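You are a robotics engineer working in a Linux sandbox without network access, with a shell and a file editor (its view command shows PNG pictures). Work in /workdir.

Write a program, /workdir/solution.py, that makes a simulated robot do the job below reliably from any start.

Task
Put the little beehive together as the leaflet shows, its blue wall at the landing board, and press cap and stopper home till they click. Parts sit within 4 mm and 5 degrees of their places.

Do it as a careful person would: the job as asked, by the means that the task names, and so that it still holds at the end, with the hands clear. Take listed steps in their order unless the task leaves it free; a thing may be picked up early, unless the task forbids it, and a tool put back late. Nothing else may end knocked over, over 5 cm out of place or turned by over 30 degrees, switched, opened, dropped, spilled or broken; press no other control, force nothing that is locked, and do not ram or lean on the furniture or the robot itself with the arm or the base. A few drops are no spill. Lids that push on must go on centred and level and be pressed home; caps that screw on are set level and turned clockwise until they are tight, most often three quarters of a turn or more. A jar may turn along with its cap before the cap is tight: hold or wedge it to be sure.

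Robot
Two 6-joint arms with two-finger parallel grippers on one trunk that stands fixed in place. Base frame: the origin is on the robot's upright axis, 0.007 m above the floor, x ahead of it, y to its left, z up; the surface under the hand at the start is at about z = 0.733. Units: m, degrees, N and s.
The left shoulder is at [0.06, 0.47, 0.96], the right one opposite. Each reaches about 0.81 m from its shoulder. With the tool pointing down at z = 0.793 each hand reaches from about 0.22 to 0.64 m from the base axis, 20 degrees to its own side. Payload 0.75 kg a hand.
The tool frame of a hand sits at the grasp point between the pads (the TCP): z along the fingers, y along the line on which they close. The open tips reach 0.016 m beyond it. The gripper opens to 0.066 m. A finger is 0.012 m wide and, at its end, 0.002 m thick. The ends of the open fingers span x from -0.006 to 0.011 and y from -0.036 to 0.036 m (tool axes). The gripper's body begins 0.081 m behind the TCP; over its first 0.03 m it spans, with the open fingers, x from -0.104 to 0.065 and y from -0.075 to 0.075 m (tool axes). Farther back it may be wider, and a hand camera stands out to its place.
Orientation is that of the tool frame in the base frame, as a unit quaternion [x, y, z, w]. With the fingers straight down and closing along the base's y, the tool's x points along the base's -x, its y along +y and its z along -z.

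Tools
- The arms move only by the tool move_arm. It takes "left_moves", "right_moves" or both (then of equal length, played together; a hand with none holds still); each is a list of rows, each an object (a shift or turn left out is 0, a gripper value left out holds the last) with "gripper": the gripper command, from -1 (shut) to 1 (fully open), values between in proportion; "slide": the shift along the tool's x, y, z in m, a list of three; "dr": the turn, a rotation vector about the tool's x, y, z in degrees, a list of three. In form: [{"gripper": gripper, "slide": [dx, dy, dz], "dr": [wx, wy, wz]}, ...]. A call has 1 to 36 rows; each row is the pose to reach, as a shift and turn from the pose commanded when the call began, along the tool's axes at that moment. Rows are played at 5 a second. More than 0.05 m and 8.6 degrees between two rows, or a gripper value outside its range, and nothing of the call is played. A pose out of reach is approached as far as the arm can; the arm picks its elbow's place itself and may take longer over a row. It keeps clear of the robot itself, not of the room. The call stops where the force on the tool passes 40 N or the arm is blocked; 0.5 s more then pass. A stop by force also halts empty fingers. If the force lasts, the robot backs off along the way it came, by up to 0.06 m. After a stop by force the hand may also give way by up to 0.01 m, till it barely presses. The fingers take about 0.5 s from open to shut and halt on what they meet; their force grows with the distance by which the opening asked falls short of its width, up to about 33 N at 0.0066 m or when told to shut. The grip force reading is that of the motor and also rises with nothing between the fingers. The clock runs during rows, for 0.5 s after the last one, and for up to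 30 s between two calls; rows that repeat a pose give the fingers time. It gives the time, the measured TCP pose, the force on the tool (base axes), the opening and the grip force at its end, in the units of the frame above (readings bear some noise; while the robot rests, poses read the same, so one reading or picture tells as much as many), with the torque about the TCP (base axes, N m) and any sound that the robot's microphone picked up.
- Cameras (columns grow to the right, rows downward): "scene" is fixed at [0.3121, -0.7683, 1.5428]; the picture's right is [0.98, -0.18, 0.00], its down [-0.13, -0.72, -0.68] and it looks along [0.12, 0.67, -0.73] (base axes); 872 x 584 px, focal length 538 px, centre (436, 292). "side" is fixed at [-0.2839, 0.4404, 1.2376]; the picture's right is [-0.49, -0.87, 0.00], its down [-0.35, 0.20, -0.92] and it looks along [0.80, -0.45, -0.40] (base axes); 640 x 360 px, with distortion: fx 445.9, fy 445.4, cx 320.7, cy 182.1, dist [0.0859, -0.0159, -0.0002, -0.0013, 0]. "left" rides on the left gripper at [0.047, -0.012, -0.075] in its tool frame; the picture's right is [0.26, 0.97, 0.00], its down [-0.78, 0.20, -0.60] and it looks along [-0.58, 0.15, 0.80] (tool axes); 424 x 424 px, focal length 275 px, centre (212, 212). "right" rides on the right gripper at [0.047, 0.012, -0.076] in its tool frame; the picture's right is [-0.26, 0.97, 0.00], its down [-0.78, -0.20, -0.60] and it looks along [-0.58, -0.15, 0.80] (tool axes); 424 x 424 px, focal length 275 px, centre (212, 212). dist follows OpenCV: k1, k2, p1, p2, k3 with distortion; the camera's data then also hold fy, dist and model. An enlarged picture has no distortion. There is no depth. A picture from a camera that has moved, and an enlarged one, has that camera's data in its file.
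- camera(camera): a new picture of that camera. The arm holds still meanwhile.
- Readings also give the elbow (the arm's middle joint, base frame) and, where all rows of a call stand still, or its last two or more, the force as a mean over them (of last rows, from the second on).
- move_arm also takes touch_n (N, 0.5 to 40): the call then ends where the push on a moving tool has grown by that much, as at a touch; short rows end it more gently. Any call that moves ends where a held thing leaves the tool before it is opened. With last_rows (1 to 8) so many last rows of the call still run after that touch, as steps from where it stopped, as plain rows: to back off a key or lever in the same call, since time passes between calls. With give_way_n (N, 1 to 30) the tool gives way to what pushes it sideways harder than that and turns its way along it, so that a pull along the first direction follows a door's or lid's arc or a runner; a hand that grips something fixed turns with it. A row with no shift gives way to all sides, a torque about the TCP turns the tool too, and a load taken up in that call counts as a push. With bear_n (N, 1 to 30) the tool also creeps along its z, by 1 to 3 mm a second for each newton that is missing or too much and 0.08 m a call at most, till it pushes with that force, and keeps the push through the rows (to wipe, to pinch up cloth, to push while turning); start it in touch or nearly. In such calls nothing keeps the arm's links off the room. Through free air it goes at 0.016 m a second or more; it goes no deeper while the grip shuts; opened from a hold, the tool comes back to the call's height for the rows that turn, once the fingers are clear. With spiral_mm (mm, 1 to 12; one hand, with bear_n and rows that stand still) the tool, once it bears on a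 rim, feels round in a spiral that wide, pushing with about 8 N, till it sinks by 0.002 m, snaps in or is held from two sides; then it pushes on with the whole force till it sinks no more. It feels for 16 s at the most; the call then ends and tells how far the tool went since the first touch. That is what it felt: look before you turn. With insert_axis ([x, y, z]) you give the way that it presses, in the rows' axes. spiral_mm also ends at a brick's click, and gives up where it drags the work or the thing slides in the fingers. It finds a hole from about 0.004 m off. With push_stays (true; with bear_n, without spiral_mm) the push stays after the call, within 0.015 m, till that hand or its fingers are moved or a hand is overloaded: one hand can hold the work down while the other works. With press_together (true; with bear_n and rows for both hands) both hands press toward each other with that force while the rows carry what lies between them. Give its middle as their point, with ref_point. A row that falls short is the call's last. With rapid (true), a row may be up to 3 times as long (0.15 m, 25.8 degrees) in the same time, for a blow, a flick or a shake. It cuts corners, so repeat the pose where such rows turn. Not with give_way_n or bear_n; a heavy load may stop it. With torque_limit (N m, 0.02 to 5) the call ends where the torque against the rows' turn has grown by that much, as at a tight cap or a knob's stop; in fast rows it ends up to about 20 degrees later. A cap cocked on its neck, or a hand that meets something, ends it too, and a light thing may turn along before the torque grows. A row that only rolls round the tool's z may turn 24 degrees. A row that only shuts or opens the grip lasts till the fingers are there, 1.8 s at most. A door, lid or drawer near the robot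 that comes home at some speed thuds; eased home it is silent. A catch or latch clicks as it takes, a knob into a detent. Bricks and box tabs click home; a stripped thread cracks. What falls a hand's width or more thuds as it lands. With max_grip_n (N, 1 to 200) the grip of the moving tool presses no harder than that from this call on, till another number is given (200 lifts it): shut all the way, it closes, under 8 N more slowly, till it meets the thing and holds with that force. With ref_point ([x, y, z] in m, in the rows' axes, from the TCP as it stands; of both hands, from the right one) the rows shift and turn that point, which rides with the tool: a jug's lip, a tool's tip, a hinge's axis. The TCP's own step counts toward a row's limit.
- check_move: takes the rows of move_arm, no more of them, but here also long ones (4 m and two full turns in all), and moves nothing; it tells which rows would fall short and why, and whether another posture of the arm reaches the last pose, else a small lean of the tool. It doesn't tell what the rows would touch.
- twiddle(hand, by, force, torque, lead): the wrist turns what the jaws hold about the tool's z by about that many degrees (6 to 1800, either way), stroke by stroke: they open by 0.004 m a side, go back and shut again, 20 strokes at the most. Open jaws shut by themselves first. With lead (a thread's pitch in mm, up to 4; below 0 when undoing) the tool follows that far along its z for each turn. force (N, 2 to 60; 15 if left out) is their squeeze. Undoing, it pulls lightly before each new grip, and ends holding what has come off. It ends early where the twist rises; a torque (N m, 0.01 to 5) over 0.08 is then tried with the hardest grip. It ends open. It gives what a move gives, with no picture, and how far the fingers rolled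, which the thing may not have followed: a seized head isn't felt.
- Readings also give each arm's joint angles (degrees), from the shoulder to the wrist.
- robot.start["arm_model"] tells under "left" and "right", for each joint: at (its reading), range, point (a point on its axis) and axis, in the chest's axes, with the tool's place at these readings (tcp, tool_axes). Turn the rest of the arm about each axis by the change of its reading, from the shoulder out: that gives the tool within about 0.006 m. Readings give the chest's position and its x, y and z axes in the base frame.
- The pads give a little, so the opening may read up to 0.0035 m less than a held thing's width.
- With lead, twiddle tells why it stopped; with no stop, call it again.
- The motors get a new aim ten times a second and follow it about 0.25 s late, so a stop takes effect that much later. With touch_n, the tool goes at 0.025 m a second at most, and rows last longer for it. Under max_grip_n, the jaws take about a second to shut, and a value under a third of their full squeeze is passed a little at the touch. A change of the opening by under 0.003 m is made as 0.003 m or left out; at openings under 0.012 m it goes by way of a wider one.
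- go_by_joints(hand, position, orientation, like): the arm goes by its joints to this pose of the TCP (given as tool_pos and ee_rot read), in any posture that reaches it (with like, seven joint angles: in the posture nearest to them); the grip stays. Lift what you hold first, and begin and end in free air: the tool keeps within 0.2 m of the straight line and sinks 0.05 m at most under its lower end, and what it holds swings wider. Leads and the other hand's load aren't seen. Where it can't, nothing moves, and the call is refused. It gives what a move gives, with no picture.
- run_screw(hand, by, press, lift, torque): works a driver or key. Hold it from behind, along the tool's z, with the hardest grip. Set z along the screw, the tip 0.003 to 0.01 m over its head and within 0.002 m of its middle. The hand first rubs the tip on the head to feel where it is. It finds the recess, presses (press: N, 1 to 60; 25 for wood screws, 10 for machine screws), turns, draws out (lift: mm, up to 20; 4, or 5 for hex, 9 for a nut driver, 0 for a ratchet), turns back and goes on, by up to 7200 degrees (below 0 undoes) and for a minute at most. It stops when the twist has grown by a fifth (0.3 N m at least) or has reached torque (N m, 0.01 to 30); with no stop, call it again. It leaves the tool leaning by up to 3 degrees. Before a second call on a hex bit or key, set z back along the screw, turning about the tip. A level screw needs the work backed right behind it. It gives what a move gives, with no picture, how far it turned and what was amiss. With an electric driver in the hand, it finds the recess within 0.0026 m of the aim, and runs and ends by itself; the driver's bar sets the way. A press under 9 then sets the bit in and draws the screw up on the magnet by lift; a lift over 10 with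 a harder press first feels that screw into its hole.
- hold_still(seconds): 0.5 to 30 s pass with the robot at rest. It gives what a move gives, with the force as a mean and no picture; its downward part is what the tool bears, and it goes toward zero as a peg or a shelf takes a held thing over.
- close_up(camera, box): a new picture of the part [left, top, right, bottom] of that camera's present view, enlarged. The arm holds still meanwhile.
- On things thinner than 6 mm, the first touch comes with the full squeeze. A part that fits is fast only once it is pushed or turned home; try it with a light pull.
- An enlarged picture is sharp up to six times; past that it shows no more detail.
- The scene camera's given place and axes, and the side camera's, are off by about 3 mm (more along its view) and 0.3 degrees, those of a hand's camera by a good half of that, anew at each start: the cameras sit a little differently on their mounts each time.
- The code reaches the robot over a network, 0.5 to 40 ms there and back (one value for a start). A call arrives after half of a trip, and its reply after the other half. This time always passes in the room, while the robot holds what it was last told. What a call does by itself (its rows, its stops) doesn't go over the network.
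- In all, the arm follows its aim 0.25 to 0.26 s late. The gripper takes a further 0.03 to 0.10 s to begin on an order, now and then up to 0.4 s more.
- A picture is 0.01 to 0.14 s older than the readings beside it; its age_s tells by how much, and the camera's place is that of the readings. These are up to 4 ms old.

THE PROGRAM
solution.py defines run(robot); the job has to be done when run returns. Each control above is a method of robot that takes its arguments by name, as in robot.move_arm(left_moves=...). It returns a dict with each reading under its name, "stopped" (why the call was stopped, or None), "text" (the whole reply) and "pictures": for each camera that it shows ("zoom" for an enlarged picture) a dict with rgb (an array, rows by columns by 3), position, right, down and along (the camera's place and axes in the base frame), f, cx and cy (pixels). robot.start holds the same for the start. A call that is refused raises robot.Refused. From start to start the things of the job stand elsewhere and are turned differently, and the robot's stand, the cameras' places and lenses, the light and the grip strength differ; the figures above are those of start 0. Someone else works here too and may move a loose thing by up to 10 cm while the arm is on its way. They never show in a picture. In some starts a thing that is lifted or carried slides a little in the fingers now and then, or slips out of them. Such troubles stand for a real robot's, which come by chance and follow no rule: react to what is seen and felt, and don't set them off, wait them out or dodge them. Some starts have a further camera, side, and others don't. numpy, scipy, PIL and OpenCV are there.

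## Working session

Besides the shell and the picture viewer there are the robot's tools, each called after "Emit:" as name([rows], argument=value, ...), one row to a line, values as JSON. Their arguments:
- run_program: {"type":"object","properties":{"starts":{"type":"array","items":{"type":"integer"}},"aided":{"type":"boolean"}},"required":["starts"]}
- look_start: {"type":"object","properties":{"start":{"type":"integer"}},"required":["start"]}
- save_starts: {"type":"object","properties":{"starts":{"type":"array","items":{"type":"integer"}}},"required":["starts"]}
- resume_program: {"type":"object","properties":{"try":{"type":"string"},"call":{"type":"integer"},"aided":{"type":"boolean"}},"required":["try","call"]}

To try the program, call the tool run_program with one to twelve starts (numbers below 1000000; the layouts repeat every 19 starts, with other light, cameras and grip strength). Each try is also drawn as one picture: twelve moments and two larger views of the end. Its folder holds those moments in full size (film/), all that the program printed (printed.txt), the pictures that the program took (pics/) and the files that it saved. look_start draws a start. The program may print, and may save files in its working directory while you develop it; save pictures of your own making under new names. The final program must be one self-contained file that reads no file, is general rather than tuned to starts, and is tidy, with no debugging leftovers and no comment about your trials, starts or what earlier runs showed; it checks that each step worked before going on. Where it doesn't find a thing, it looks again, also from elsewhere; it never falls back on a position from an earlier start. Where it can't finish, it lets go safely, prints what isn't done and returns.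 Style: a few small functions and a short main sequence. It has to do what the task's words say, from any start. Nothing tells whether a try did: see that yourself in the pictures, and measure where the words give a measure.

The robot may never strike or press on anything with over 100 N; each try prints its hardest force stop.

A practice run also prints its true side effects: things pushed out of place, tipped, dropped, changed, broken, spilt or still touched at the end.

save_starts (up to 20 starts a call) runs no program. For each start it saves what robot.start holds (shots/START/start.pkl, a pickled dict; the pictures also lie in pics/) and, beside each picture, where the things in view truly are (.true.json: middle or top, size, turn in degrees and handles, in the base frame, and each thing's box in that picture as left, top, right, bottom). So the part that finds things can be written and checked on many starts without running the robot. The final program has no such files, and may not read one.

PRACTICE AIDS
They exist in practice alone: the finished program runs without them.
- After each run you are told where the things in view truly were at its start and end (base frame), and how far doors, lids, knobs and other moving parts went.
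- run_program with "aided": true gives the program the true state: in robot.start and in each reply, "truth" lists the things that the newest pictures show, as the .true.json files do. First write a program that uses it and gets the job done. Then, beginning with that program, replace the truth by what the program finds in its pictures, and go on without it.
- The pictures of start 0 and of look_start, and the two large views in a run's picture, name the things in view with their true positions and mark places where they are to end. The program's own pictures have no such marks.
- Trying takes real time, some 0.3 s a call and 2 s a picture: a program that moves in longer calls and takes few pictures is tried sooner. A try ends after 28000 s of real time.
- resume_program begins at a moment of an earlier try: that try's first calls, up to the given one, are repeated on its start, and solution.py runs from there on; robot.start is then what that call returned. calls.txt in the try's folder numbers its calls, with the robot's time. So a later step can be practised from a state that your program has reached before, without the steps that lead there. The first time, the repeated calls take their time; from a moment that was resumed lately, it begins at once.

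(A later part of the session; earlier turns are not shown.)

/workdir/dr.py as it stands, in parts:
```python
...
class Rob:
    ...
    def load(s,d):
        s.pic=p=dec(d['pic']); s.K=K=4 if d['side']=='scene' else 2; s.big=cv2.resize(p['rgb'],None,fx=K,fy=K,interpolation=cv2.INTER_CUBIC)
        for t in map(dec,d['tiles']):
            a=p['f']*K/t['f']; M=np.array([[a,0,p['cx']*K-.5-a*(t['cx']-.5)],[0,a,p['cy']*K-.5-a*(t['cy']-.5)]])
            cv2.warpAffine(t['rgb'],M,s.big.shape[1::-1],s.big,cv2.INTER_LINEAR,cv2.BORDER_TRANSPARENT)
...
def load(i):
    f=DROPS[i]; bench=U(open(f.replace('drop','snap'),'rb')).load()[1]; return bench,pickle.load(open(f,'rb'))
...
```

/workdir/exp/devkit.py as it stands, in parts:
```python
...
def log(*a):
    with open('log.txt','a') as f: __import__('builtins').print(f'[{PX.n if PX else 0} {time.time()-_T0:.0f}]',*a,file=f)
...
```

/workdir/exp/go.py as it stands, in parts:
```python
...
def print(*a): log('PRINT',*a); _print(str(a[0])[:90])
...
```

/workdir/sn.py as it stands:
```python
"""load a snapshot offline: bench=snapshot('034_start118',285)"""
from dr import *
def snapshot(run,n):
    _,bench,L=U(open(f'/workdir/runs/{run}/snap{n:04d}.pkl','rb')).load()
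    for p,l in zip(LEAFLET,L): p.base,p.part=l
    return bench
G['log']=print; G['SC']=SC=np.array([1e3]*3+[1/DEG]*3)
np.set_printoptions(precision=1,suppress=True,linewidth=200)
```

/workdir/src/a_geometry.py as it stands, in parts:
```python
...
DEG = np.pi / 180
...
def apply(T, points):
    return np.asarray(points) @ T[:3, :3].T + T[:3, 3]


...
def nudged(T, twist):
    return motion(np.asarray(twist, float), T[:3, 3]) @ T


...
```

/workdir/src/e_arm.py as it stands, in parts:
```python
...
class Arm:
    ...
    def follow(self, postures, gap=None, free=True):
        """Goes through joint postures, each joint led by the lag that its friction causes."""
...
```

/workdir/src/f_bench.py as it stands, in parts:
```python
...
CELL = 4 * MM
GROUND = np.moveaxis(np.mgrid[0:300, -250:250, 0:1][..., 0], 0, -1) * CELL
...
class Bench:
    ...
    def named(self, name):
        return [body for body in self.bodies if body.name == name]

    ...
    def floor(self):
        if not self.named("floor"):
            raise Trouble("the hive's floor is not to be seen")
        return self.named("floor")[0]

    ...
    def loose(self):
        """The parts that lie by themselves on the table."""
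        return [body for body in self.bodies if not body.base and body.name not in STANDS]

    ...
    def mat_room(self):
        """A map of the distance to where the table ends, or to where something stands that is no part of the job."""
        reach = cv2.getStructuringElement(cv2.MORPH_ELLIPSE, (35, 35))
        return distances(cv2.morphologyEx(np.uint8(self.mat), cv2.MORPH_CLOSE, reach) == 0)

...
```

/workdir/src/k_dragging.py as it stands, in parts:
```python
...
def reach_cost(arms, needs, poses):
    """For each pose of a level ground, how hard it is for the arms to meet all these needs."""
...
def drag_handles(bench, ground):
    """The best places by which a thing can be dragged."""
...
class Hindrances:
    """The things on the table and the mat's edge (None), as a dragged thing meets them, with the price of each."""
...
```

```bash
cd /workdir; ./sm 035; awk '{n=substr($1,2)+0} n>=125&&n<=200' runs/035_start121/log.txt | sed 's/  */ /g; s/ cpu.*//' | grep -v "glance\|find" | cut -c1-190 | head -n 30
```

```text
121 0:ApAp! 0:Ap! 0:Ap! 0:Ap! 0:Ap! 0:Ap! 0:Ap! 0:Ap! 0:Ap! 0:Ap! tidy:
122 0:ApAp! 0:Ap! 0:ApDApp! 0:AppDpDpDppmd 1:ppmd 2:p! 2:pmd 3:ppmmd 4:pppmd 5:ppmd 6:ppLpmd 7:pppmd 8:ppmd 9:ppmd 10:ppmd 11:ppmd 12:pmd 13:pmd 14:pmd 15:pmd 16:p! 16:md tidy:
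123 0:ApAppDpDp! 0:pDpDpppmdd 1:pmd 2:pmmd 3:pmmd 4:pppmd 5:pppmd 6:ppmd 7:pmd 8:ppmd 9:ppmd 10:ppmd 11:pmd 12:pmd 13:pmd 14:pmd 15:pmd 16:pmd tidy:pD
124 0:ApAppDpDppmd 1:pp! 1:pmd 2:ppmmd 3:ppmd 4:pppmd 5:ppmd 6:ppmmd 7:p! 7:p! 7:pmmd 8:pp! 8:mmd 9:ppmmdddd 10:ppmmd 11:ppmd 12:pmd 13:pmd 14:pmd 15:pmd 16:pmd tidy:
125 0:ApAppDpDp! 0:pDpDpD! 0:! 0:pD! 0:! 0:! 0:! 0:! 0:! 0:pD! tidy:pDpD
126 0:AppDppmd 1:ppmd 2:ppmmd 3:ppmd 4:pppmd 5:pppmd 6:pmd 7:pmd 8:pp! 8:pmd 9:ppmd 10:ppmd 11:p! 11:md 12:pmd 13:pmd 14:pmd 15:pmd 16:pmd tidy:
127 0:ApApApAppDpDppmd 1:ppmd 2:ppmd 3:ppmd 4:p! 4:pppmmd 5:pppmd 6:ppmd 7:pmd 8:ppmd 9:ppmd 10:ppmd 11:ppmd 12:pmd 13:pmd 14:pmd 15:pmd 16:pmd tidy:
[127 177] look crown board 0.48/839 moved [ 1.9 -1.1 0.1 0. 0. -0.1] 4 views all 0.49
[127 177] SET_ASIDE roof
[129 180] look roof 0.46/635 moved [-0.2 -0.1 -0.1 0. 0. -0.1] 2 views all 0.44
[129 180] PINCH right roof lean 10 at [ 0. 0.9 55.2] z [ 0.5 0.2 -0.9] y [ 0. -1. -0.2] 18.2 q [ 16.4 62.1 43. -32.6 69.2 -75.5]
[134 185] look roof 0.01/859 moved [-0.4 -1.3 0. 0. 0. -0.2] right [-0.6 0.9 0.2 0.2 -0. 0.1] 4 views all 0.22
[137 187] look roof 0.17/666 moved [-17.9 -4.6 -0.1 0. 0. 0.4] 3 views all 0.31
[141 189] look roof 0.10/748 moved [-0.1 -0.2 -0.1 0. 0. 0. ] 3 views all 0.15
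[141 189] settle right 0 calls miss 0.60 [-0.7 -2.2 -3.7 -0.1 0.3 0.1]
[144 191] settle right 2 calls miss 2.55 [-0.6 -2.8 -2.4 0.3 0.5 -0.7]
[146 193] PRINT the fingers missed the roof
[146 193] RECOVER
[154 205] look floor 0.39/697 moved [-0.2 -0.1 -0. 0. 0. 0. ] 4 views all 0.34
[156 206] look roof 0.16/649 moved [-13.5 -2.7 -0. 0. 0. 1.8] 2 views all 0.33
[156 206] SNAP FILL 0 white wall call 156 clock 113.1
[156 209] drag plan floor merit 14.3 from 561.5 [-121.3 -273.7 -2.5] 22 of 22 try 0 55197 ['roof', 'green slide', 'stopper', 'cap']
[156 209] SET_ASIDE roof
[158 213] look roof 0.17/659 moved [-0.3 0.4 0. 0. 0. 0.1] 2 views all 0.34
[158 213] PINCH right roof lean 0 at [ 0. 0. 55.] z [ 0.5 0. -0.9] y [0. 1. 0.] 15.2 q [ 16. 60. 46.3 -31.1 75.4 97.4]
[163 219] look roof 0.15/759 moved [ 0.2 -0.4 0.1 0. 0. -0.1] right [-0.7 0.7 -1. 0.3 -0.1 -0.3] 4 views all 0.30
[168 222] look roof 0.15/832 moved [-0.2 -0. -0.1 0. 0. 0. ] 4 views all 0.23
[168 222] settle right 0 calls miss 0.40 [-1.3 -1.4 -2.1 -0.3 0. 0.3]
[171 224] settle right 2 calls miss 1.16 [-0. -1.7 -0.3 0. -0.2 0.1]
[173 226] PRINT the fingers missed the roof
[173 226] RECOVER
[181 236] look floor 0.40/691 moved [-0.1 -0. -0. 0. 0. -0. ] 4 views all 0.35
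[183 238] look roof 0.17/659 moved [ 0.3 0.5 0. 0. 0. -0.1] 2 views all 0.33
[183 238] SNAP FILL 0 white wall call 183 clock 143.1
[183 242] drag plan floor merit 14.4 from 560.6 [-121.1 -265.8 -4.2] 23 of 23 try 0 54476 ['roof', 'green slide', 'stopper', 'cap']
[183 242] SET_ASIDE roof
[185 247] look roof 0.17/659 moved [-0. 0.2 0. 0. 0. -0. ] 2 views all 0.33
```

```bash
cd /workdir && sed -n '/^class Search/,/^def outlooks(/p' src/h_finding.py; grep -n "LIKELY\b.*=" src/h_finding.py | head -2; for s in 122 123 124 125 126 127; do echo -n "$s: "; grep "\] look" runs/035_start$s/log.txt | awk '{for(i=1;i<=NF;i++) if($i~/^0\.[0-9]+\/[0-9]+$/){split($i,a,"/"); if(a[1]<0.24&&a[2]>30) printf "%s %s %s; ", substr($1,2),$4,$i}}'; echo; done
```

```text
class Search:
    """The search for a group of bodies, with the wide and the enlarged pictures that it has used so far."""

    def __init__(self, bench, group, fallen):
        self.bench, self.group, self.body, self.shape = bench, group, group[0], merged(group)
        self.attitudes, self.last = attitudes_of(self.body.name, fallen), [self.body.T] * fallen
        self.merit, self.views, self.zooms = 0.0, [], []

    def pictures_of(self, trial, owner):
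        """The enlarged pictures, from different outlooks, that show the bodies best."""
        middle, view = apply(trial[0].T, self.shape.middle), self.views[-1]
        near = {wide: zoom for spot, wide, zoom in self.zooms if np.linalg.norm(spot - middle) < 0.5 * self.shape.radius}
        worth = lambda picture: np.prod(agreement(picture, trial, self.bench.bodies))
        if view not in near and worth(view) > 0.08:
            near[view] = self.bench.shoot(owner, around(middle, 0.85 * self.shape.radius / MM))
            self.zooms.append((middle, view, near[view]))
        return sorted(near.values(), key=worth)[-3:]

    def trial(self, T, owner, tilt=0):
        """Fits the bodies from a guessed pose; gives how well they then agree, their pose and how much of them was seen."""
        trial, known = [Body(body.name, body.shape, T @ inv(self.body.T) @ body.T) for body in self.group], self.bench.bodies
        tilt = tilt or 4 * (T[2, 2] < 0.999 or "slide" in self.body.name)
        play = Play(trial, spread((7, 7, 3 if tilt or len(self.views) == 1 else 1), (tilt, tilt, 6)), apply(T, self.shape.middle))
        if T is not self.body.T and tilt < 5:
            fit(self.views[-1:], trial, [play], known, (12, 9), 3)
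        zooms = self.pictures_of(trial, owner)
        if not zooms:
            return 0.0, T, 0.0
        lenses = [Play([zoom], spread(1.5, 0)) for zoom in zooms]
        support = fit(zooms, trial, [play, *lenses], known, (24, 10, 5)).values()
        (colour, shown), overall = [np.transpose([agreement(view, trial, known) for view in views]) + 1e-6
                                    for views in (zooms, self.views)]
        for lens in lenses:
            lens.set(np.zeros(3))
        merit = sum(share * n for share, n in support) / (sum(n for _, n in support) + 5) * np.tanh(2 * shown.sum())
        merit *= np.average(colour, weights=shown) ** 2 * min(np.average(overall[0], weights=overall[1]) / 0.6, 1) ** 2
        sunk = trial[0].corners[:, 2].min() - apply(T, self.body.shape.corners)[:, 2].min()
        return merit * np.exp(-(sunk / (10 * MM)) ** 4) * (1.6 if self.base_at(trial[0].T) else 1), trial[0].T, shown.sum()

    def base_at(self, T):
        """The rack, holder or hive in whose slot the part sits at this pose, if any."""
        slots = free_slots(self.bench, self.body.name)
        return next((base for base, seat in slots if np.less(apart(T, base.T @ seat), (8, 14)).all()), None)

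    def with_tumbles(self, found, owner):
        """Adds trials in any attitude, and weighs all trials by how much of the views they explain."""
        shape, last = self.body.shape, self.last[0]
        tumble = Tumble(self.bench, self.views[-5:], Body(self.body.name, shape, last))
        trial = lambda T, tilt: self.trial(min((T @ M for M in lookalikes(shape, True)), key=lambda T: apart(T, last)[1]), owner, tilt)

        def weighed(trials):
            scores = tumble.score(np.array([T for _, T, _ in trials]))
            self.dbg = [(m, s, T) for (m, T, *_), s in zip(trials, scores)]
            weights = np.exp(2 * (scores - scores.max()) / max(scores.max(), 1)) * np.clip(scores.max() / 0.15, 0.01, 1)
            weights *= [1.1 - min(shape.radius, 0.07) * apart(T, last)[1] / 40 for _, T, _ in trials]
            return [(merit * weight, T, seen) for (merit, T, seen), weight in zip(trials, weights)]

        below = [base.T @ seat for base, seat in free_slots(self.bench, self.body.name)]
        below = [T @ shift(z=10) @ turn("yx"[shape.high[:2].argmin()], degrees) for T in below
                 for degrees in (-40, -24, -10, 10, 24, 40) if np.linalg.norm((T - last)[:2, 3]) < 20 * MM]
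        found = found + [trial(T, 7) for T in (*tumble.guesses(), *below)]
        best = max(weighed(found), key=first)[1]
        return weighed(found + [trial(best @ M, 5) for M in lookalikes(shape, False)])

    def go_on(self, owner, view):
        """Puts the bodies where they agree best with this view and the earlier ones; tells whether that is certain."""
        bench, body = self.bench, self.body
        self.views.append(view)
        ranked = guesses(view, self.shape, self.attitudes, bench.table.T[2, 3], bench.bodies)
        ranked = sorted((guess for guess in ranked if bench.on_table(apply(guess[1], self.shape.middle))), key=first)[::-1]
        starts = [body.T] * int(self.merit > 0) + self.last
        for score, T in ranked:
            new = not any(np.less(apart(T, other), (25, 20)).all() for other in starts)
            if new and len(starts) < 8 and score > max(0.42, ranked[0][0] - 0.15):
                starts.append(T)
        found = [(0.0, body.T, 0.0), *(self.trial(T, owner) for T in starts)]
        found += [self.trial(base.T @ seat, owner, 4 * len(self.last)) for base, seat in free_slots(bench, body.name)]
        if starts and body.name == "floor":
            found.append(self.trial(max(found, key=first)[1] @ turn("z", 180), owner))
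        if self.last and body.name not in STANDS and len(self.views) > 1:
            found = self.with_tumbles(found, owner)
        self.merit, T, seen = max(found, key=first)
        body.base = self.base_at(T)
        move(self.group, T)
        return self.merit > CERTAIN and seen > 1.1


def level_table(bench):
    """Puts all that is known on one level table, and sets the fixed camera's lean by it."""
    grounds = [body for body in bench.bodies if not body.base]
    level = np.median([body.corners[:, 2].min() for body in grounds])
    for ground in grounds:
        ray = ground.middle - bench.lens.T[:3, 3]
        move(bench.group(ground), pose(ray * (level - ground.corners[:, 2].min()) / ray[2]) @ ground.T)
    views = [bench.shoot(bench, apply(ground.T, merged(bench.group(ground)).corners)) for ground in grounds]
    plays = [Play(bench.group(ground), spread((3, 3, 0), (0, 0, 0.5))) for ground in grounds]
    plays += [Play(bench.bodies, spread((0, 0, 3), 0)), Play([bench.lens, *views], spread(0, (0.25, 0.25, 0)))]
    fit(views, bench.bodies, plays, limits=(8, 8, 5))
    bench.table.T = pose(grounds[0].corners.min(0) * UP)


def outlooks(bench):
3:LIKELY, CERTAIN = 0.13, 0.24  # how well edges and colours must agree with a thing
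122: 134 roof 0.01/945; 137 roof 0.01/819; 145 roof 0.01/732; 293 roof 0.19/658; 404 cage 0.10/82; 689 cage 0.06/227; 
123: 
124: 337 blue 0.13/656; 
125: 322 wall 0.18/254; 324 wall 0.20/239; 570 wall 0.20/280; 572 wall 0.15/271; 578 wall 0.11/290; 580 wall 0.12/283; 586 wall 0.16/362; 588 wall 0.14/333; 
126: 782 stopper 0.19/87; 
127: 
```

```bash
cd /workdir && cat > ev <<'EOF'
#!/bin/bash
# ev RUN_start [n]: the lines before each mishap
sed 's/,\? \?"[a-z]* joints allow[^"]*"//' runs/$1/log.txt | grep -v "move_arm \[\]\|\] find\|\] glance" | sed 's/  */ /g; s/ cpu.*//; s/\(\.[0-9]\)[0-9]\{3,\}/\1/g; s/ [0-9]*\]/]/' | grep -B${2:-4} "PRINT [^m]\|leant\|thud\|passed its\|approached as" | cut -c1-${W:-170}
EOF
chmod +x ev; for s in 122 123; do echo "== $s"; ./ev 035_start$s 4; done
```

```text
== 122
[129] look roof 0.46/730 moved [-0.8 0.9 0.1 0. 0. 0. ] left [ 0.5 -0.1 -0. 0. -0.1 0.1] 2 views all 0.48
[129] PINCH right roof lean 0 at [ 0. 0. 55.] z [-0.7 0. -0.7] y [ 0. -1. -0.] 15.2 q [ 21.4 63.8 43.4 -46. 79.1 103.4]
[134] look roof 0.01/945 moved [ 0.3 -0.2 -0. 0. 0. 0.2] right [-0.6 1.1 -1.4 0.5 -0.1 -0.1] 4 views all 0.19
[137] look roof 0.01/819 moved [-4.4 -1.5 -0.1 0. 0. -0.1] 3 views all 0.21
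[137] PRINT the roof is not where it was
--
[158] look roof 0.40/1036 moved [ 1. 0.4 -0.5 0. 0. -0. ] right [-1.1 0.5 0.4 -0. -0.3 0.1] 4 views all 0.44
[163] look roof 0.35/1122 moved [ 0. 0.3 -0.1 -0. 0. -0. ] 4 views all 0.40
[163] settle right 0 calls miss 0.52 [ 2.1 -1.7 -2.6 -0.2 -0.3 -0.1]
[166] settle right 2 calls miss 4.11 [-2.8 -2.1 -4.8 -0. 0.7 -0.3]
[166] PRINT the fingers do not get round the roof
--
[278] pulled [14.1 -3.7 0.5] gap 16.7 lead 8.1 short (-2-6j)
[280] look roof 0.38/193 moved [-57.1 -9. 0. 0. 0. 3. ] left [ 0.8 0.3 0.3 0. 0.1 -0. ] 1 views all 0.40
[284] look roof 0.38/672 moved [ 0.8 -0.4 -0.7 -0. 0. 0.2] right [ 0.4 -0.1 1. -0.1 -0.1 -0.1] 4 views all 0.39
[285] move_arm ['stopped in row 1 (right hand): the held thing left the tool; the commanded pose is now the measured one']
[285] PRINT stopped in row 1 (right hand): the held thing left the tool; the commanded pose is now the measured one
--
[659] SEIZE left gap 8.8
[664] look wall rack 0.46/773 moved [ 0.1 0.2 0.1 0. 0. -0. ] 4 views all 0.42
[667] look end wall 0.50/340 moved [ -2.3 11. -22.8 8.1 1.9 0.3] 3 views all 0.53
[670] look end wall 0.51/217 moved [ 0.2 -0.2 -0.1 -0.5 -0.1 -0.1] 3 views all 0.54
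[670] PRINT the end wall has shifted in the fingers
--
[1026] SEIZE right gap 23.9
[1031] look frame rack 0.56/286 moved [-0.2 0. -0. 0. 0. 0. ] 4 views all 0.43
[1034] look feeder 0.43/698 moved [-0.3 -4.2 1. -2.9 0.6 -0.2] 3 views all 0.49
[1036] PINCH left feeder lean 0 at [ 0. 34. 78.] z [-0. -1. -0.3] y [ 1. -0. -0.] 24.0 q [-23.5 30.2 66.8 -45. 89. 102.4]
[1037] move_arm ['the left upper arm leant on something, up to 27 N']
--
[1740] look roof 0.30/388 moved [-0.9 -0.6 -1.6 -0.8 0.7 -0.2] 3 views all 0.40
[1741] SET_IN right roof at [ 0.5 -0.5 56.2] z [ 0. -0. -1.] y [ 0. -1. 0.]
[1747] look roof 0.40/970 moved [-1.1 -0.8 -4.9 -0.4 0.5 0.4] 4 views all 0.39
[1749] look roof 0.45/485 moved [ 0.1 -0.2 -0.1 -0.4 -0.3 0.1] 2 views all 0.42
[1749] PRINT the roof has shifted in the fingers
== 123
[230] look end wall 0.45/480 moved [-0.4 0.3 0.2 0.2 -0.4 0.2] right [ 0.9 -0.4 -0.4 -0. -0.1 0.1] 4 views all 0.43
[234] look end wall 0.45/419 moved [-0.1 -0.2 -0. 0. -0. 0.1] 3 views all 0.43
[234] settle right 0 calls miss 0.39 [ 1.1 0.5 -2.3 0.1 0. -0.2]
[237] settle right 2 calls miss 4.14 [-1.6 -3.1 -5. -0.4 0.3 -0.1]
[237] PRINT the fingers do not get round the end wall
```

```bash
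cd /workdir && cat > /tmp/t.py <<'EOF'
import pickle,numpy as np,sys
np.set_printoptions(precision=0,suppress=True,linewidth=200)
f=open('runs/035_start122/follow.pkl','rb')
while True:
    try: d=pickle.load(f)
    except EOFError: break
    if d['n'] in(1036,): print(d['side'],np.degrees(d['q1']))
    if d['n']==1037: print(d['side'],np.degrees(d['postures'])[::3],d['F'])
EOF
python3 /tmp/t.py; for s in 124 126 127; do echo "== $s"; ./ev 035_start$s 3; done
```

```text
right [54. 39. 58. 11. 40. -9.]
left [[-66. -16. 104.   1.  70.   1.]
 [-62. -29. 106.  -7.  71.  11.]
 [-58. -43. 108. -16.  73.  22.]
 [-55. -40. 105. -19.  75.  28.]
 [-48. -26.  93. -24.  81.  40.]
 [-40. -12.  82. -28.  87.  53.]
 [-33.   2.  71. -33.  92.  66.]
 [-26.  16.  59. -38.  98.  78.]
 [-18.  30.  48. -43. 104.  91.]
 [-16.  34.  47. -44. 104.  96.]
 [-20.  31.  59. -43.  95. 100.]] [12. -3.  2.]
== 124
[332] PINCH right blue wall lean 0 at [ 0. 0. 95.] z [ 0.3 0. -1. ] y [0. 1. 0.] 10.0 q [ 68.4 24.4 107.9 -87.5 43. -82. ]
[337] look blue wall 0.13/656 moved [ 28. 25. 11.9 9.7 -15.5 10.8] 4 views all 0.35
[340] look blue wall 0.44/268 moved [ 23.9 16.8 23.2 9.5 -18.3 3.3] 3 views all 0.42
[340] PRINT the blue wall has shifted in the fingers
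--
[844] look slab 0.50/598 moved [-0.2 0. 0. 0. 0. -0. ] 4 views all 0.48
[844] settle right 0 calls miss 0.82 [-2.1 -0.6 -5.4 -0.1 0.3 0.1]
[847] settle right 2 calls miss 5.06 [ 1.3 2.9 6.8 0.5 -0.2 -0.1]
[847] PRINT the fingers do not get round the slab
--
[870] settle right 1 calls miss 0.52 [-0.4 0.7 0. -0.1 0.1 -0.1]
[871] SEIZE right gap 14.6
[872] move_arm ['stopped in row 7 (right hand): the held thing left the tool; the commanded pose is now the measured one']
[872] PRINT stopped in row 7 (right hand): the held thing left the tool; the commanded pose is now the measured one
--
[1001] SET_IN right frame at [-0. 0.9 76.3] z [ 0. -0. -1.] y [-1. 0. -0.]
[1007] look frame 0.44/962 moved [ 0.2 0.4 -5. -0.1 -0. -0.2] 5 views all 0.45
[1010] look frame 0.47/572 moved [ 0.7 -1.3 -0.7 -0.8 -0.3 0.1] 3 views all 0.50
[1010] PRINT the frame has shifted in the fingers
== 126
[753] PINCH right frame lean 0 at [ 0. 20. 77.] z [ 0. 0. -1.] y [-1. 0. 0.] 19.0 q [39.3 34.7 64.3 26.2 68.3 88.3]
[759] look frame 0.44/792 moved [-0.4 2.4 -5.2 0.6 0.2 -0.3] 5 views all 0.36
[762] look frame 0.42/327 moved [-0. -0.2 -0.2 0. 0.1 -0. ] 3 views all 0.35
[762] PRINT the frame has shifted in the fingers
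--
[989] look frame rack 0.60/250 moved [ 0.2 -0.1 0. 0. 0. 0. ] 4 views all 0.38
[992] look frame 0.39/503 moved [ -3.6 -16.2 -1.7 -11.8 2.5 -0.2] 3 views all 0.43
[995] look frame 0.39/360 moved [ 0. 0.1 -0.2 -0.1 -0.1 0. ] 3 views all 0.40
[995] PRINT the frame has shifted in the fingers
== 127
[647] look yellow slide 0.47/466 moved [-0.1 -0. 0. 0. -0.1 -0. ] 3 views all 0.42
[650] settle left 3 calls miss 2.84 [ 2. -1.9 4. -0.5 -0.5 -0.2]
[653] settle left 2 calls miss 0.43 [ 0.1 -0. -0.6 0.1 -0. -0. ]
[655] PRINT the fingers missed the yellow slide
```

```bash
cd /workdir && cat > t20.py <<'EOF'
"""shifts of held parts with the grasp"""
import re,glob,sys,numpy as np
for f in sorted(g for r in sys.argv[1:] for g in glob.glob(f'runs/{r}*/log.txt')):
    last=held=None; st=''
    for l in open(f):
        l=re.sub(' +',' ',l)
        if 'PINCH' in l: last=l.split('PINCH')[1].split(' q ')[0]; st='meet' if held else ''
        if 'SEIZE' in l: st='lift' if not held else 'passed'; held=last
        if 'SET_IN' in l: st='in'
        if 'SEATED' in l or 'SNAP' in l or 'SET_ASIDE' in l or ' down ' in l: held=None
        m=re.search(r'look ([a-z ]+) [\d.]+/\d+ moved \[([^\]]*)\]',l)
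        if m and held and m[1] in held:
            v=np.array(m[2].split(),float)
            if np.linalg.norm(v[3:])>3.5: print(f[14:17],l.split()[0],st,held,'->',np.linalg.norm(v[3:]).round())
EOF
python3 t20.py 034 035; awk '{n=substr($1,2)+0} n>=635&&n<=690' runs/035_start127/log.txt | sed 's/  */ /g; s/ cpu.*//' | cut -c1-200
```

```text
118 [141 lift  right yellow slide lean 0 at [ 0. -1.5 40. ] z [-0. -1. 0.3] y [ 1. -0. -0.] 44.0 -> 17.0
119 [1109 in  right frame lean 0 at [ 0. 0. 77.] z [ 0. 0. -1.] y [-1. 0. 0.] 19.0 -> 5.0
120 [677 in  right green slide lean 0 at [ 0. -12.5 72. ] z [ 0. 0. -1.] y [-1. 0. 0.] 15.0 -> 20.0
120 [909 lift  right slab lean 10 at [ -1. -13. 67.7] z [-0.2 0.3 -1. ] y [ 1. 0. -0.2] 18.2 -> 5.0
122 [667 lift  left end wall lean 0 at [-42. 0. 24.] z [ 0.7 0. -0.7] y [ 0. -1. 0.] 10.0 -> 8.0
122 [870 lift  right yellow slide lean 5 at [-0.4 -2.5 74. ] z [-0.1 -0.7 -0.7] y [ 1. 0. -0.1] 44.0 -> 5.0
122 [1633 lift  right stopper lean -5 at [ 0. -0.5 11. ] z [-0.3 -0.1 -1. ] y [ 0. 1. -0.1] 25.0 -> 5.0
123 [1146 lift  right frame lean 10 at [-1. 0. 77.2] z [-0.2 0.3 -1. ] y [ 1. 0. -0.2] 19.0 -> 4.0
124 [337 meet  left blue wall lean 3 at [-78. 0.2 60. ] z [ 0.9 0. -0.5] y [ 0. -1. -0.1] 10.0 -> 21.0
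124 [340 meet  left blue wall lean 3 at [-78. 0.2 60. ] z [ 0.9 0. -0.5] y [ 0. -1. -0.1] 10.0 -> 21.0
124 [1245 in  right frame lean 0 at [ 0. 0. 77.] z [ 0. 0. -1.] y [-1. 0. 0.] 19.0 -> 4.0
126 [992 lift  right frame lean 10 at [-1. 0. 77.2] z [-0.2 0.3 -1. ] y [ 1. 0. -0.2] 19.0 -> 12.0
[635 739] look end wall 0.55/435 moved [-0. 0. 0. 0. 0. 0.] 3 views all 0.47
[635 739] SEATED end wall [-0.1 -0.2 -0. ] [0.1 0.1 0. ] False
[635 739] SNAP FILL 4 yellow slide call 635 clock 490.4
[637 741] look yellow slide 0.36/407 moved [ 0.2 -0. 0.1 -0.4 -0.5 0.4] 2 views all 0.33
[638 745] PINCH left yellow slide lean 0 at [ 0. -5.5 68. ] z [-0. -1. -0.3] y [-1. 0. 0.] 44.0 q [-51.2 63.8 40.6 -0.6 73.8 39.1]
[643 750] look yellow slide 0.45/564 moved [-0.4 -0.3 0.4 0.2 0.2 -0.2] left [ 0.4 -0.1 -1. 0.2 0.1 0.1] 4 views all 0.40
[647 752] look yellow slide 0.47/466 moved [-0.1 -0. 0. 0. -0.1 -0. ] 3 views all 0.42
[650 754] settle left 3 calls miss 2.84 [ 2. -1.9 4. -0.5 -0.5 -0.2]
[653 756] settle left 2 calls miss 0.43 [ 0.1 -0. -0.6 0.1 -0. -0. ]
[655 758] PRINT the fingers missed the yellow slide
[655 758] RECOVER
[663 766] look floor 0.38/877 moved [-0. 0.5 -0. 0. 0. 0. ] 4 views all 0.37
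[666 768] look yellow slide 0.48/635 moved [22.9 -9.5 -0.4 -0.3 0.4 -3.1] 3 views all 0.39
[666 768] SNAP FILL 4 yellow slide call 666 clock 518.9
[669 770] look yellow slide 0.47/640 moved [ 0. -0. -0.1 -0. -0.1 -0.1] 3 views all 0.42
[669 770] PINCH right yellow slide lean 0 at [-0. -5.5 68. ] z [-0. -1. -0.] y [ 1. -0. -0.] 44.0 q [ 47.7 58.7 51.7 9.3 59.3 -42.8]
[674 775] look yellow slide 0.49/502 moved [-0.3 -0.1 0.3 -0.2 -0. -0.2] 4 views all 0.42
[679 778] look yellow slide 0.51/393 moved [ 0. -0.2 -0. -0.2 -0.1 -0.1] 4 views all 0.42
[679 778] settle right 0 calls miss 0.34 [-0.8 0.1 -1.9 -0.4 -0.3 -0.1]
[680 779] settle right 0 calls miss 0.52 [-0.5 -0.1 -0.5 0.4 0.3 -0.2]
[681 780] SEIZE right gap 42.8
[686 783] look yellow slide 0.49/310 moved [-0.7 0.1 -0.1 0.3 0.1 -0.4] 4 views all 0.40
[688 787] PINCH left yellow slide lean 0 at [15. -1.5 27. ] z [-1. 0. -0.] y [0. 1. 0.] 3.0 q [-73.7 40.9 70.8 85.1 41.9 -0.2]
```

```bash
cd /workdir && grep -h "PINCH.*wall lean.*at \[ *-\?78" runs/03[45]*/log.txt | wc -l; sed 's/,\? \?"[a-z]* joints allow[^"]*"//' runs/035_start125/log.txt | awk '{n=substr($1,2)+0} n>=80' | grep -v "move_arm \[\]\|\] find\|\] glance\|settle\|RECOVER\|SNAP\|look floor\|look [a-z]* wall \|look roof\|look yel" | sed 's/  */ /g; s/ cpu.*//; s/\(\.[0-9]\)[0-9]\{3,\}/\1/g; s/ [0-9]*\]/]/; s/ \(left\|right\) \[.*\] \([0-9] views\)/ \2/; s/ [0-9] views.*//' | cut -c1-170 | head -n 75
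```

```text
4
[102] drag plan wall rack merit 151.0 from 235.6 [ 53.6 39.6 -39.4] 9 of 9 try 4 2308 []
[102] drag plan floor merit 13.5 from 543.7 [-149.9 -153.5 19.1] 16 of 16 try 0 62144 ['roof', 'yellow slide']
[102] SET_ASIDE roof
[105] PINCH right roof lean 0 at [ 0. 0. 55.] z [ 0. 0. -1.] y [0. 1. 0.] 15.2 q [ 12.1 20. 114.9 0. 45.1 -29.7]
[117] SEIZE right gap 15.6
[135] SET_ASIDE yellow slide
[137] PINCH right yellow slide lean 0 at [ 0. -9. 72.] z [ 0. 1. -0.] y [ 0. -0. -1.] 15.7 q [ 34.4 31.2 106.9 0.9 41. 86.7]
[149] SEIZE right gap 14.8
[166] PINCH right floor lean 0 at [101. -63. 118.] z [-0.3 0. -1. ] y [ 0. -1. -0.] 28.0 q [ 35.1 34.5 76.6 5.6 54.7 -20.6]
[181] pulled [ 8.7 6.6 -3.1] gap 28.0 lead 5.0 short (3-3j)
[190] pulled [ 9.3 6.9 -5.2] gap 28.0 lead 6.6 short (6-0j)
[199] pulled [ 7.7 4.1 -6.2] gap 28.0 lead 4.1 short (2-1j)
[208] pulled [ 8.6 2.6 -5.7] gap 28.0 lead 4.7 short (4-0j)
[217] pulled [ 8.8 4.4 -5.2] gap 28.0 lead 1.8 short (1-3j)
[234] DRAGGED [ 0.1 6.2 -0.3 0. 0. 0.2]
[234] drag plan wall rack merit 148.2 from 237.1 [ 60.8 48.5 -39.7] 10 of 10 try 4 2459 []
[235] PINCH left end wall lean 32 at [40. 2.3 91.5] z [-0.5 0.5 -0.7] y [ 0. -0.8 -0.5] 19.0 q [ -37.6 64. 34.8 39. 58.6 -117.8]
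[251] pulled [-2.8 -4.7 3.6] gap 16.0 lead 5.0 short (10+23j)
[256] look wall rack 0.40/373 moved [ 4.5 -0.7 -0.2 0. 0. -0.3]
[258] look wall rack 0.40/318 moved [ 0. -0.2 -0. 0. 0. -0.1]
[259] pulled [-21.1 6.6 1.5] gap 14.3 lead 24.2 short (-14+4j)
[264] look wall rack 0.40/267 moved [ 68.1 17.7 -0.2 0. 0. -19.1]
[266] look wall rack 0.40/260 moved [ 0.4 -0. -0.1 0. 0. 0.1]
[267] pulled [-20.8 2.4 1.2] gap 12.0 lead 17.0 short (-8+9j)
[272] look wall rack 0.32/242 moved [ 4.6 16.7 -0.4 0. 0. -14.8]
[274] look wall rack 0.39/230 moved [-0.7 -0.4 -0.2 0. 0. -0.1]
[280] look wall rack 0.39/240 moved [-0. 0. 0.3 0. 0. 0.1]
[282] look wall rack 0.40/247 moved [ 0.2 -0.2 0.2 0. 0. -0.1]
[282] DRAGGED [ 16.7 -15.7 -0.7 0. 0. 5.5]
[282] drag plan wall rack merit 133.3 from 216.3 [ -7.7 27.2 -11.4] 3 of 3 try 4 2406 []
[282] PINCH left end wall lean 15 at [40. 1.1 90.3] z [-0.7 0.2 -0.7] y [ 0. -1. -0.3] 13.0 q [-23. 63.5 39.9 34.1 33.5 -78. ]
[295] PRINT the fingers do not get round the end wall
[303] drag plan wall rack merit 132.6 from 210.3 [ -4.4 25.8 -12.3] 3 of 3 try 3 2257 []
[303] drag plan wall rack merit 131.2 from 210.3 [ -8.4 25.6 -11.6] 5 of 5 try 4 1694 []
[303] PINCH left end wall lean 15 at [40. 1.1 90.3] z [-0.7 0.2 -0.7] y [ 0. -1. -0.3] 13.0 q [-23. 64. 38.8 32.9 34.2 -76.4]
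[317] pulled [18.4 -8. -2.9] gap 9.6 lead 5.0 short (-1-8j)
[322] look wall rack 0.18/254 moved [-4.2 4.8 0.3 0. 0. 2.4]
[324] look wall rack 0.20/239 moved [-0.7 0.4 0.7 0. 0. 0.1]
[325] pulled [-19.3 4.5 2.9] gap 10.3 lead 0.2 short (3+17j)
[330] look wall rack 0.38/204 moved [ 7.1 6.5 -0.8 0. 0. -7.7]
[332] look wall rack 0.35/249 moved [-0.1 -0. -0.1 0. 0. -0. ]
[338] look wall rack 0.36/208 moved [-0.8 0.8 0.2 0. 0. 0.1]
[340] look wall rack 0.35/238 moved [ 0.1 -0.2 0.2 0. 0. -0. ]
[340] DRAGGED [ 9.9 -13.3 0.5 0. 0. 6.5]
[340] drag plan wall rack merit 131.4 from 164.1 [-0.7 17.7 -8.7] 2 of 2 try 4 2293 []
[340] PINCH left end wall lean 9 at [40. 0.7 90.1] z [-0.7 0.1 -0.7] y [ 0. -1. -0.2] 13.0 q [-20.7 66.4 32.7 25.6 38.1 -59.9]
[354] pulled [-22.1 3.7 2.4] gap 10.3 lead 5.0 short (-0+15j)
[359] look wall rack 0.31/210 moved [ 3.7 4. -0.5 0. 0. -4.6]
[361] look wall rack 0.34/261 moved [0.2 0.2 0.7 0. 0. 0.1]
[367] look wall rack 0.39/240 moved [-0.3 0.8 -0.1 0. 0. 0.2]
[369] look wall rack 0.37/296 moved [ 0.7 -0. 0.2 0. 0. -0. ]
[369] DRAGGED [ 4.6 -12.3 0.3 0. 0. 4.3]
[369] drag plan wall rack merit 121.7 from 152.1 [-2.5 20. -7.9] 2 of 2 try 10 2119 []
[369] PINCH left end wall lean 15 at [40. 1.1 90.3] z [-0.7 0.2 -0.7] y [ 0. -1. -0.3] 13.0 q [-17.1 64.6 37.6 13.4 28.7 -49.9]
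[385] pulled [-19.2 1. 3.5] gap 12.0 lead 5.0 short (1+14j)
[390] look wall rack 0.31/244 moved [-0.5 6.3 0.4 0. 0. -4.9]
[392] look wall rack 0.33/239 moved [ 0.2 -0.3 -0.1 0. 0. -0.1]
[398] look wall rack 0.40/272 moved [-0.2 -0.7 -0.2 0. 0. 0.2]
[400] look wall rack 0.39/255 moved [ 0.3 -0.3 0.4 0. 0. -0.2]
[400] DRAGGED [ 2.6 -15.4 0.1 0. 0. 3. ]
[402] PRINT the white wall is out of reach
[409] PRINT the white wall is out of reach
[412] drag plan wall rack merit 121.6 from 136.9 [-4.6 12.8 -2.4] 1 of 1 try 13 1370 []
[412] drag plan wall rack merit 121.6 from 136.9 [-4.8 12.9 -2.4] 1 of 1 try 17 2012 []
[412] PINCH left end wall lean 15 at [40. 1.1 90.3] z [-0.7 0.2 -0.7] y [ 0. -1. -0.3] 13.0 q [-14.5 65.9 35. 0.7 29. -33.9]
[426] pulled [20.3 -5.8 -1.4] gap 10.0 lead 5.0 short (1+5j)
[431] look wall rack 0.32/187 moved [-1.1 1.3 -0. 0. 0. -0.1]
[433] look wall rack 0.28/193 moved [-0.1 0.1 -0.2 0. 0. 0. ]
[439] look wall rack 0.34/214 moved [-1.8 -1. 0. 0. 0. -0.1]
[441] look wall rack 0.34/209 moved [ 0.3 0.1 0.4 0. 0. -0.1]
[441] DRAGGED [ 2.2 -12.8 -0. 0. 0. 2.1]
[443] PRINT the white wall is out of reach
[452] PRINT the white wall is out of reach
[455] drag plan wall rack merit 125.8 from 140.4 [-1. 10.4 -3.9] 1 of 1 try 12 2171 []
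[456] PRINT the white wall is out of reach
```

View /workdir/runs/035_start125/film.png

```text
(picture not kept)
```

```bash
cd /workdir && cat >> sn.py <<'EOF'
def topmap(bench,extra=(),f='v/a.jpg',K=2.4):
    m=bench.mat_room(); im=np.zeros(m.shape+(3,),np.uint8); im[m>0]=(70,90,70); im[bench.mat]=(110,150,110); im=cv2.resize(im,None,fx=K,fy=K,interpolation=cv2.INTER_NEAREST)
    P=lambda p:np.int32(((p[...,:2]-GROUND[0,0,:2])/CELL+.5)[...,::-1]*K)
    for b in bench.bodies: cv2.polylines(im,[cv2.convexHull(P(b.corners))],True,(255,255,255),1)
    for s,T in extra: cv2.polylines(im,[cv2.convexHull(P(apply(T,s.corners)))],True,(255,0,255),1)
    for a in bench.arms: cv2.circle(im,tuple(map(int,P(a.shoulder))),int(.72/CELL*K),(255,255,0),1)
    Image.fromarray(im[::-1,::-1]).save(f)
EOF
ls runs/035_start125/snap* | head -3; cat > /tmp/t.py <<'EOF'
from sn import *
bench=snapshot('035_start125',102); rack=bench.named('wall rack')[0]
bench.bodies=[b for b in bench.bodies if b.name not in('roof','yellow slide')]; bench.floor.T=nudged(bench.floor.T,[-.15,-.15,0,0,0,19*DEG])
H=drag_handles(bench,rack)
for h in H: print(h.arm.side,h.part.name,h.point*1e3,h.costs.min(),reach_cost([h.arm],[h.needs],rack.T[None]))
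hi=Hindrances(bench,rack,bench.loose()); print([(b and b.name,int(g)) for b,g in zip(hi.bodies,hi.at_first)])
topmap(bench)
EOF
export OMP_NUM_THREADS=1 OPENBLAS_NUM_THREADS=1; PYTHONPATH=$PYTHONPATH:/workdir python3 /tmp/t.py
```

```text
runs/035_start125/snap0102.pkl
runs/035_start125/snap0303.pkl
runs/035_start125/snap0408.pkl
left end wall [ 40.  -88.2  96. ] 5.181177178933623 [11.3]
left end wall [ 20.  -88.2  96. ] 5.254119859491963 [11.4]
left end wall [  0.  -88.2  96. ] 5.300353120783269 [11.5]
left end wall [-20.  -88.2  96. ] 5.38850631149649 [11.7]
left end wall [-40.  -88.2  96. ] 5.558009349662131 [12.]
[(None, 31), ('floor', 99), ('stopper', 99), ('crown board', 99), ('cap', 99), ('holder', 99), ('green slide', 58), ('cage', 99), ('frame rack', 28)]
```

```bash
cd /workdir && ls && wc -l src/*
```

```text
build.py
calib.py
dev.py
dr.py
ed.py
ev
exp
fl.py
fo.py
fw.py
lay.py
lb.py
lg
lk.py
lq
mk
mock.py
mock2.py
mont.py
old
p5
par
par2
pics
r_.py
rl.py
rp.py
runs
sb.py
shots
sm
sn.py
solution.py
src
start0
t1.py
t10.py
t11.py
t12.py
t13.py
t14.py
t15.py
t16.py
t17.py
t18.py
t19.py
t2.py
t20.py
t3.py
t4.py
t5.py
t6.py
t7.py
t8.py
t9.py
tm.py
tr.py
v
zo.py
   184 src/a_geometry.py
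   122 src/b_parts.py
   215 src/c_vision.py
   128 src/d_kinematics.py
   177 src/e_arm.py
   204 src/f_bench.py
    65 src/g_ways.py
   371 src/h_finding.py
   231 src/i_grasps.py
   275 src/j_handling.py
   398 src/k_dragging.py
    79 src/l_main.py
  2449 total
```

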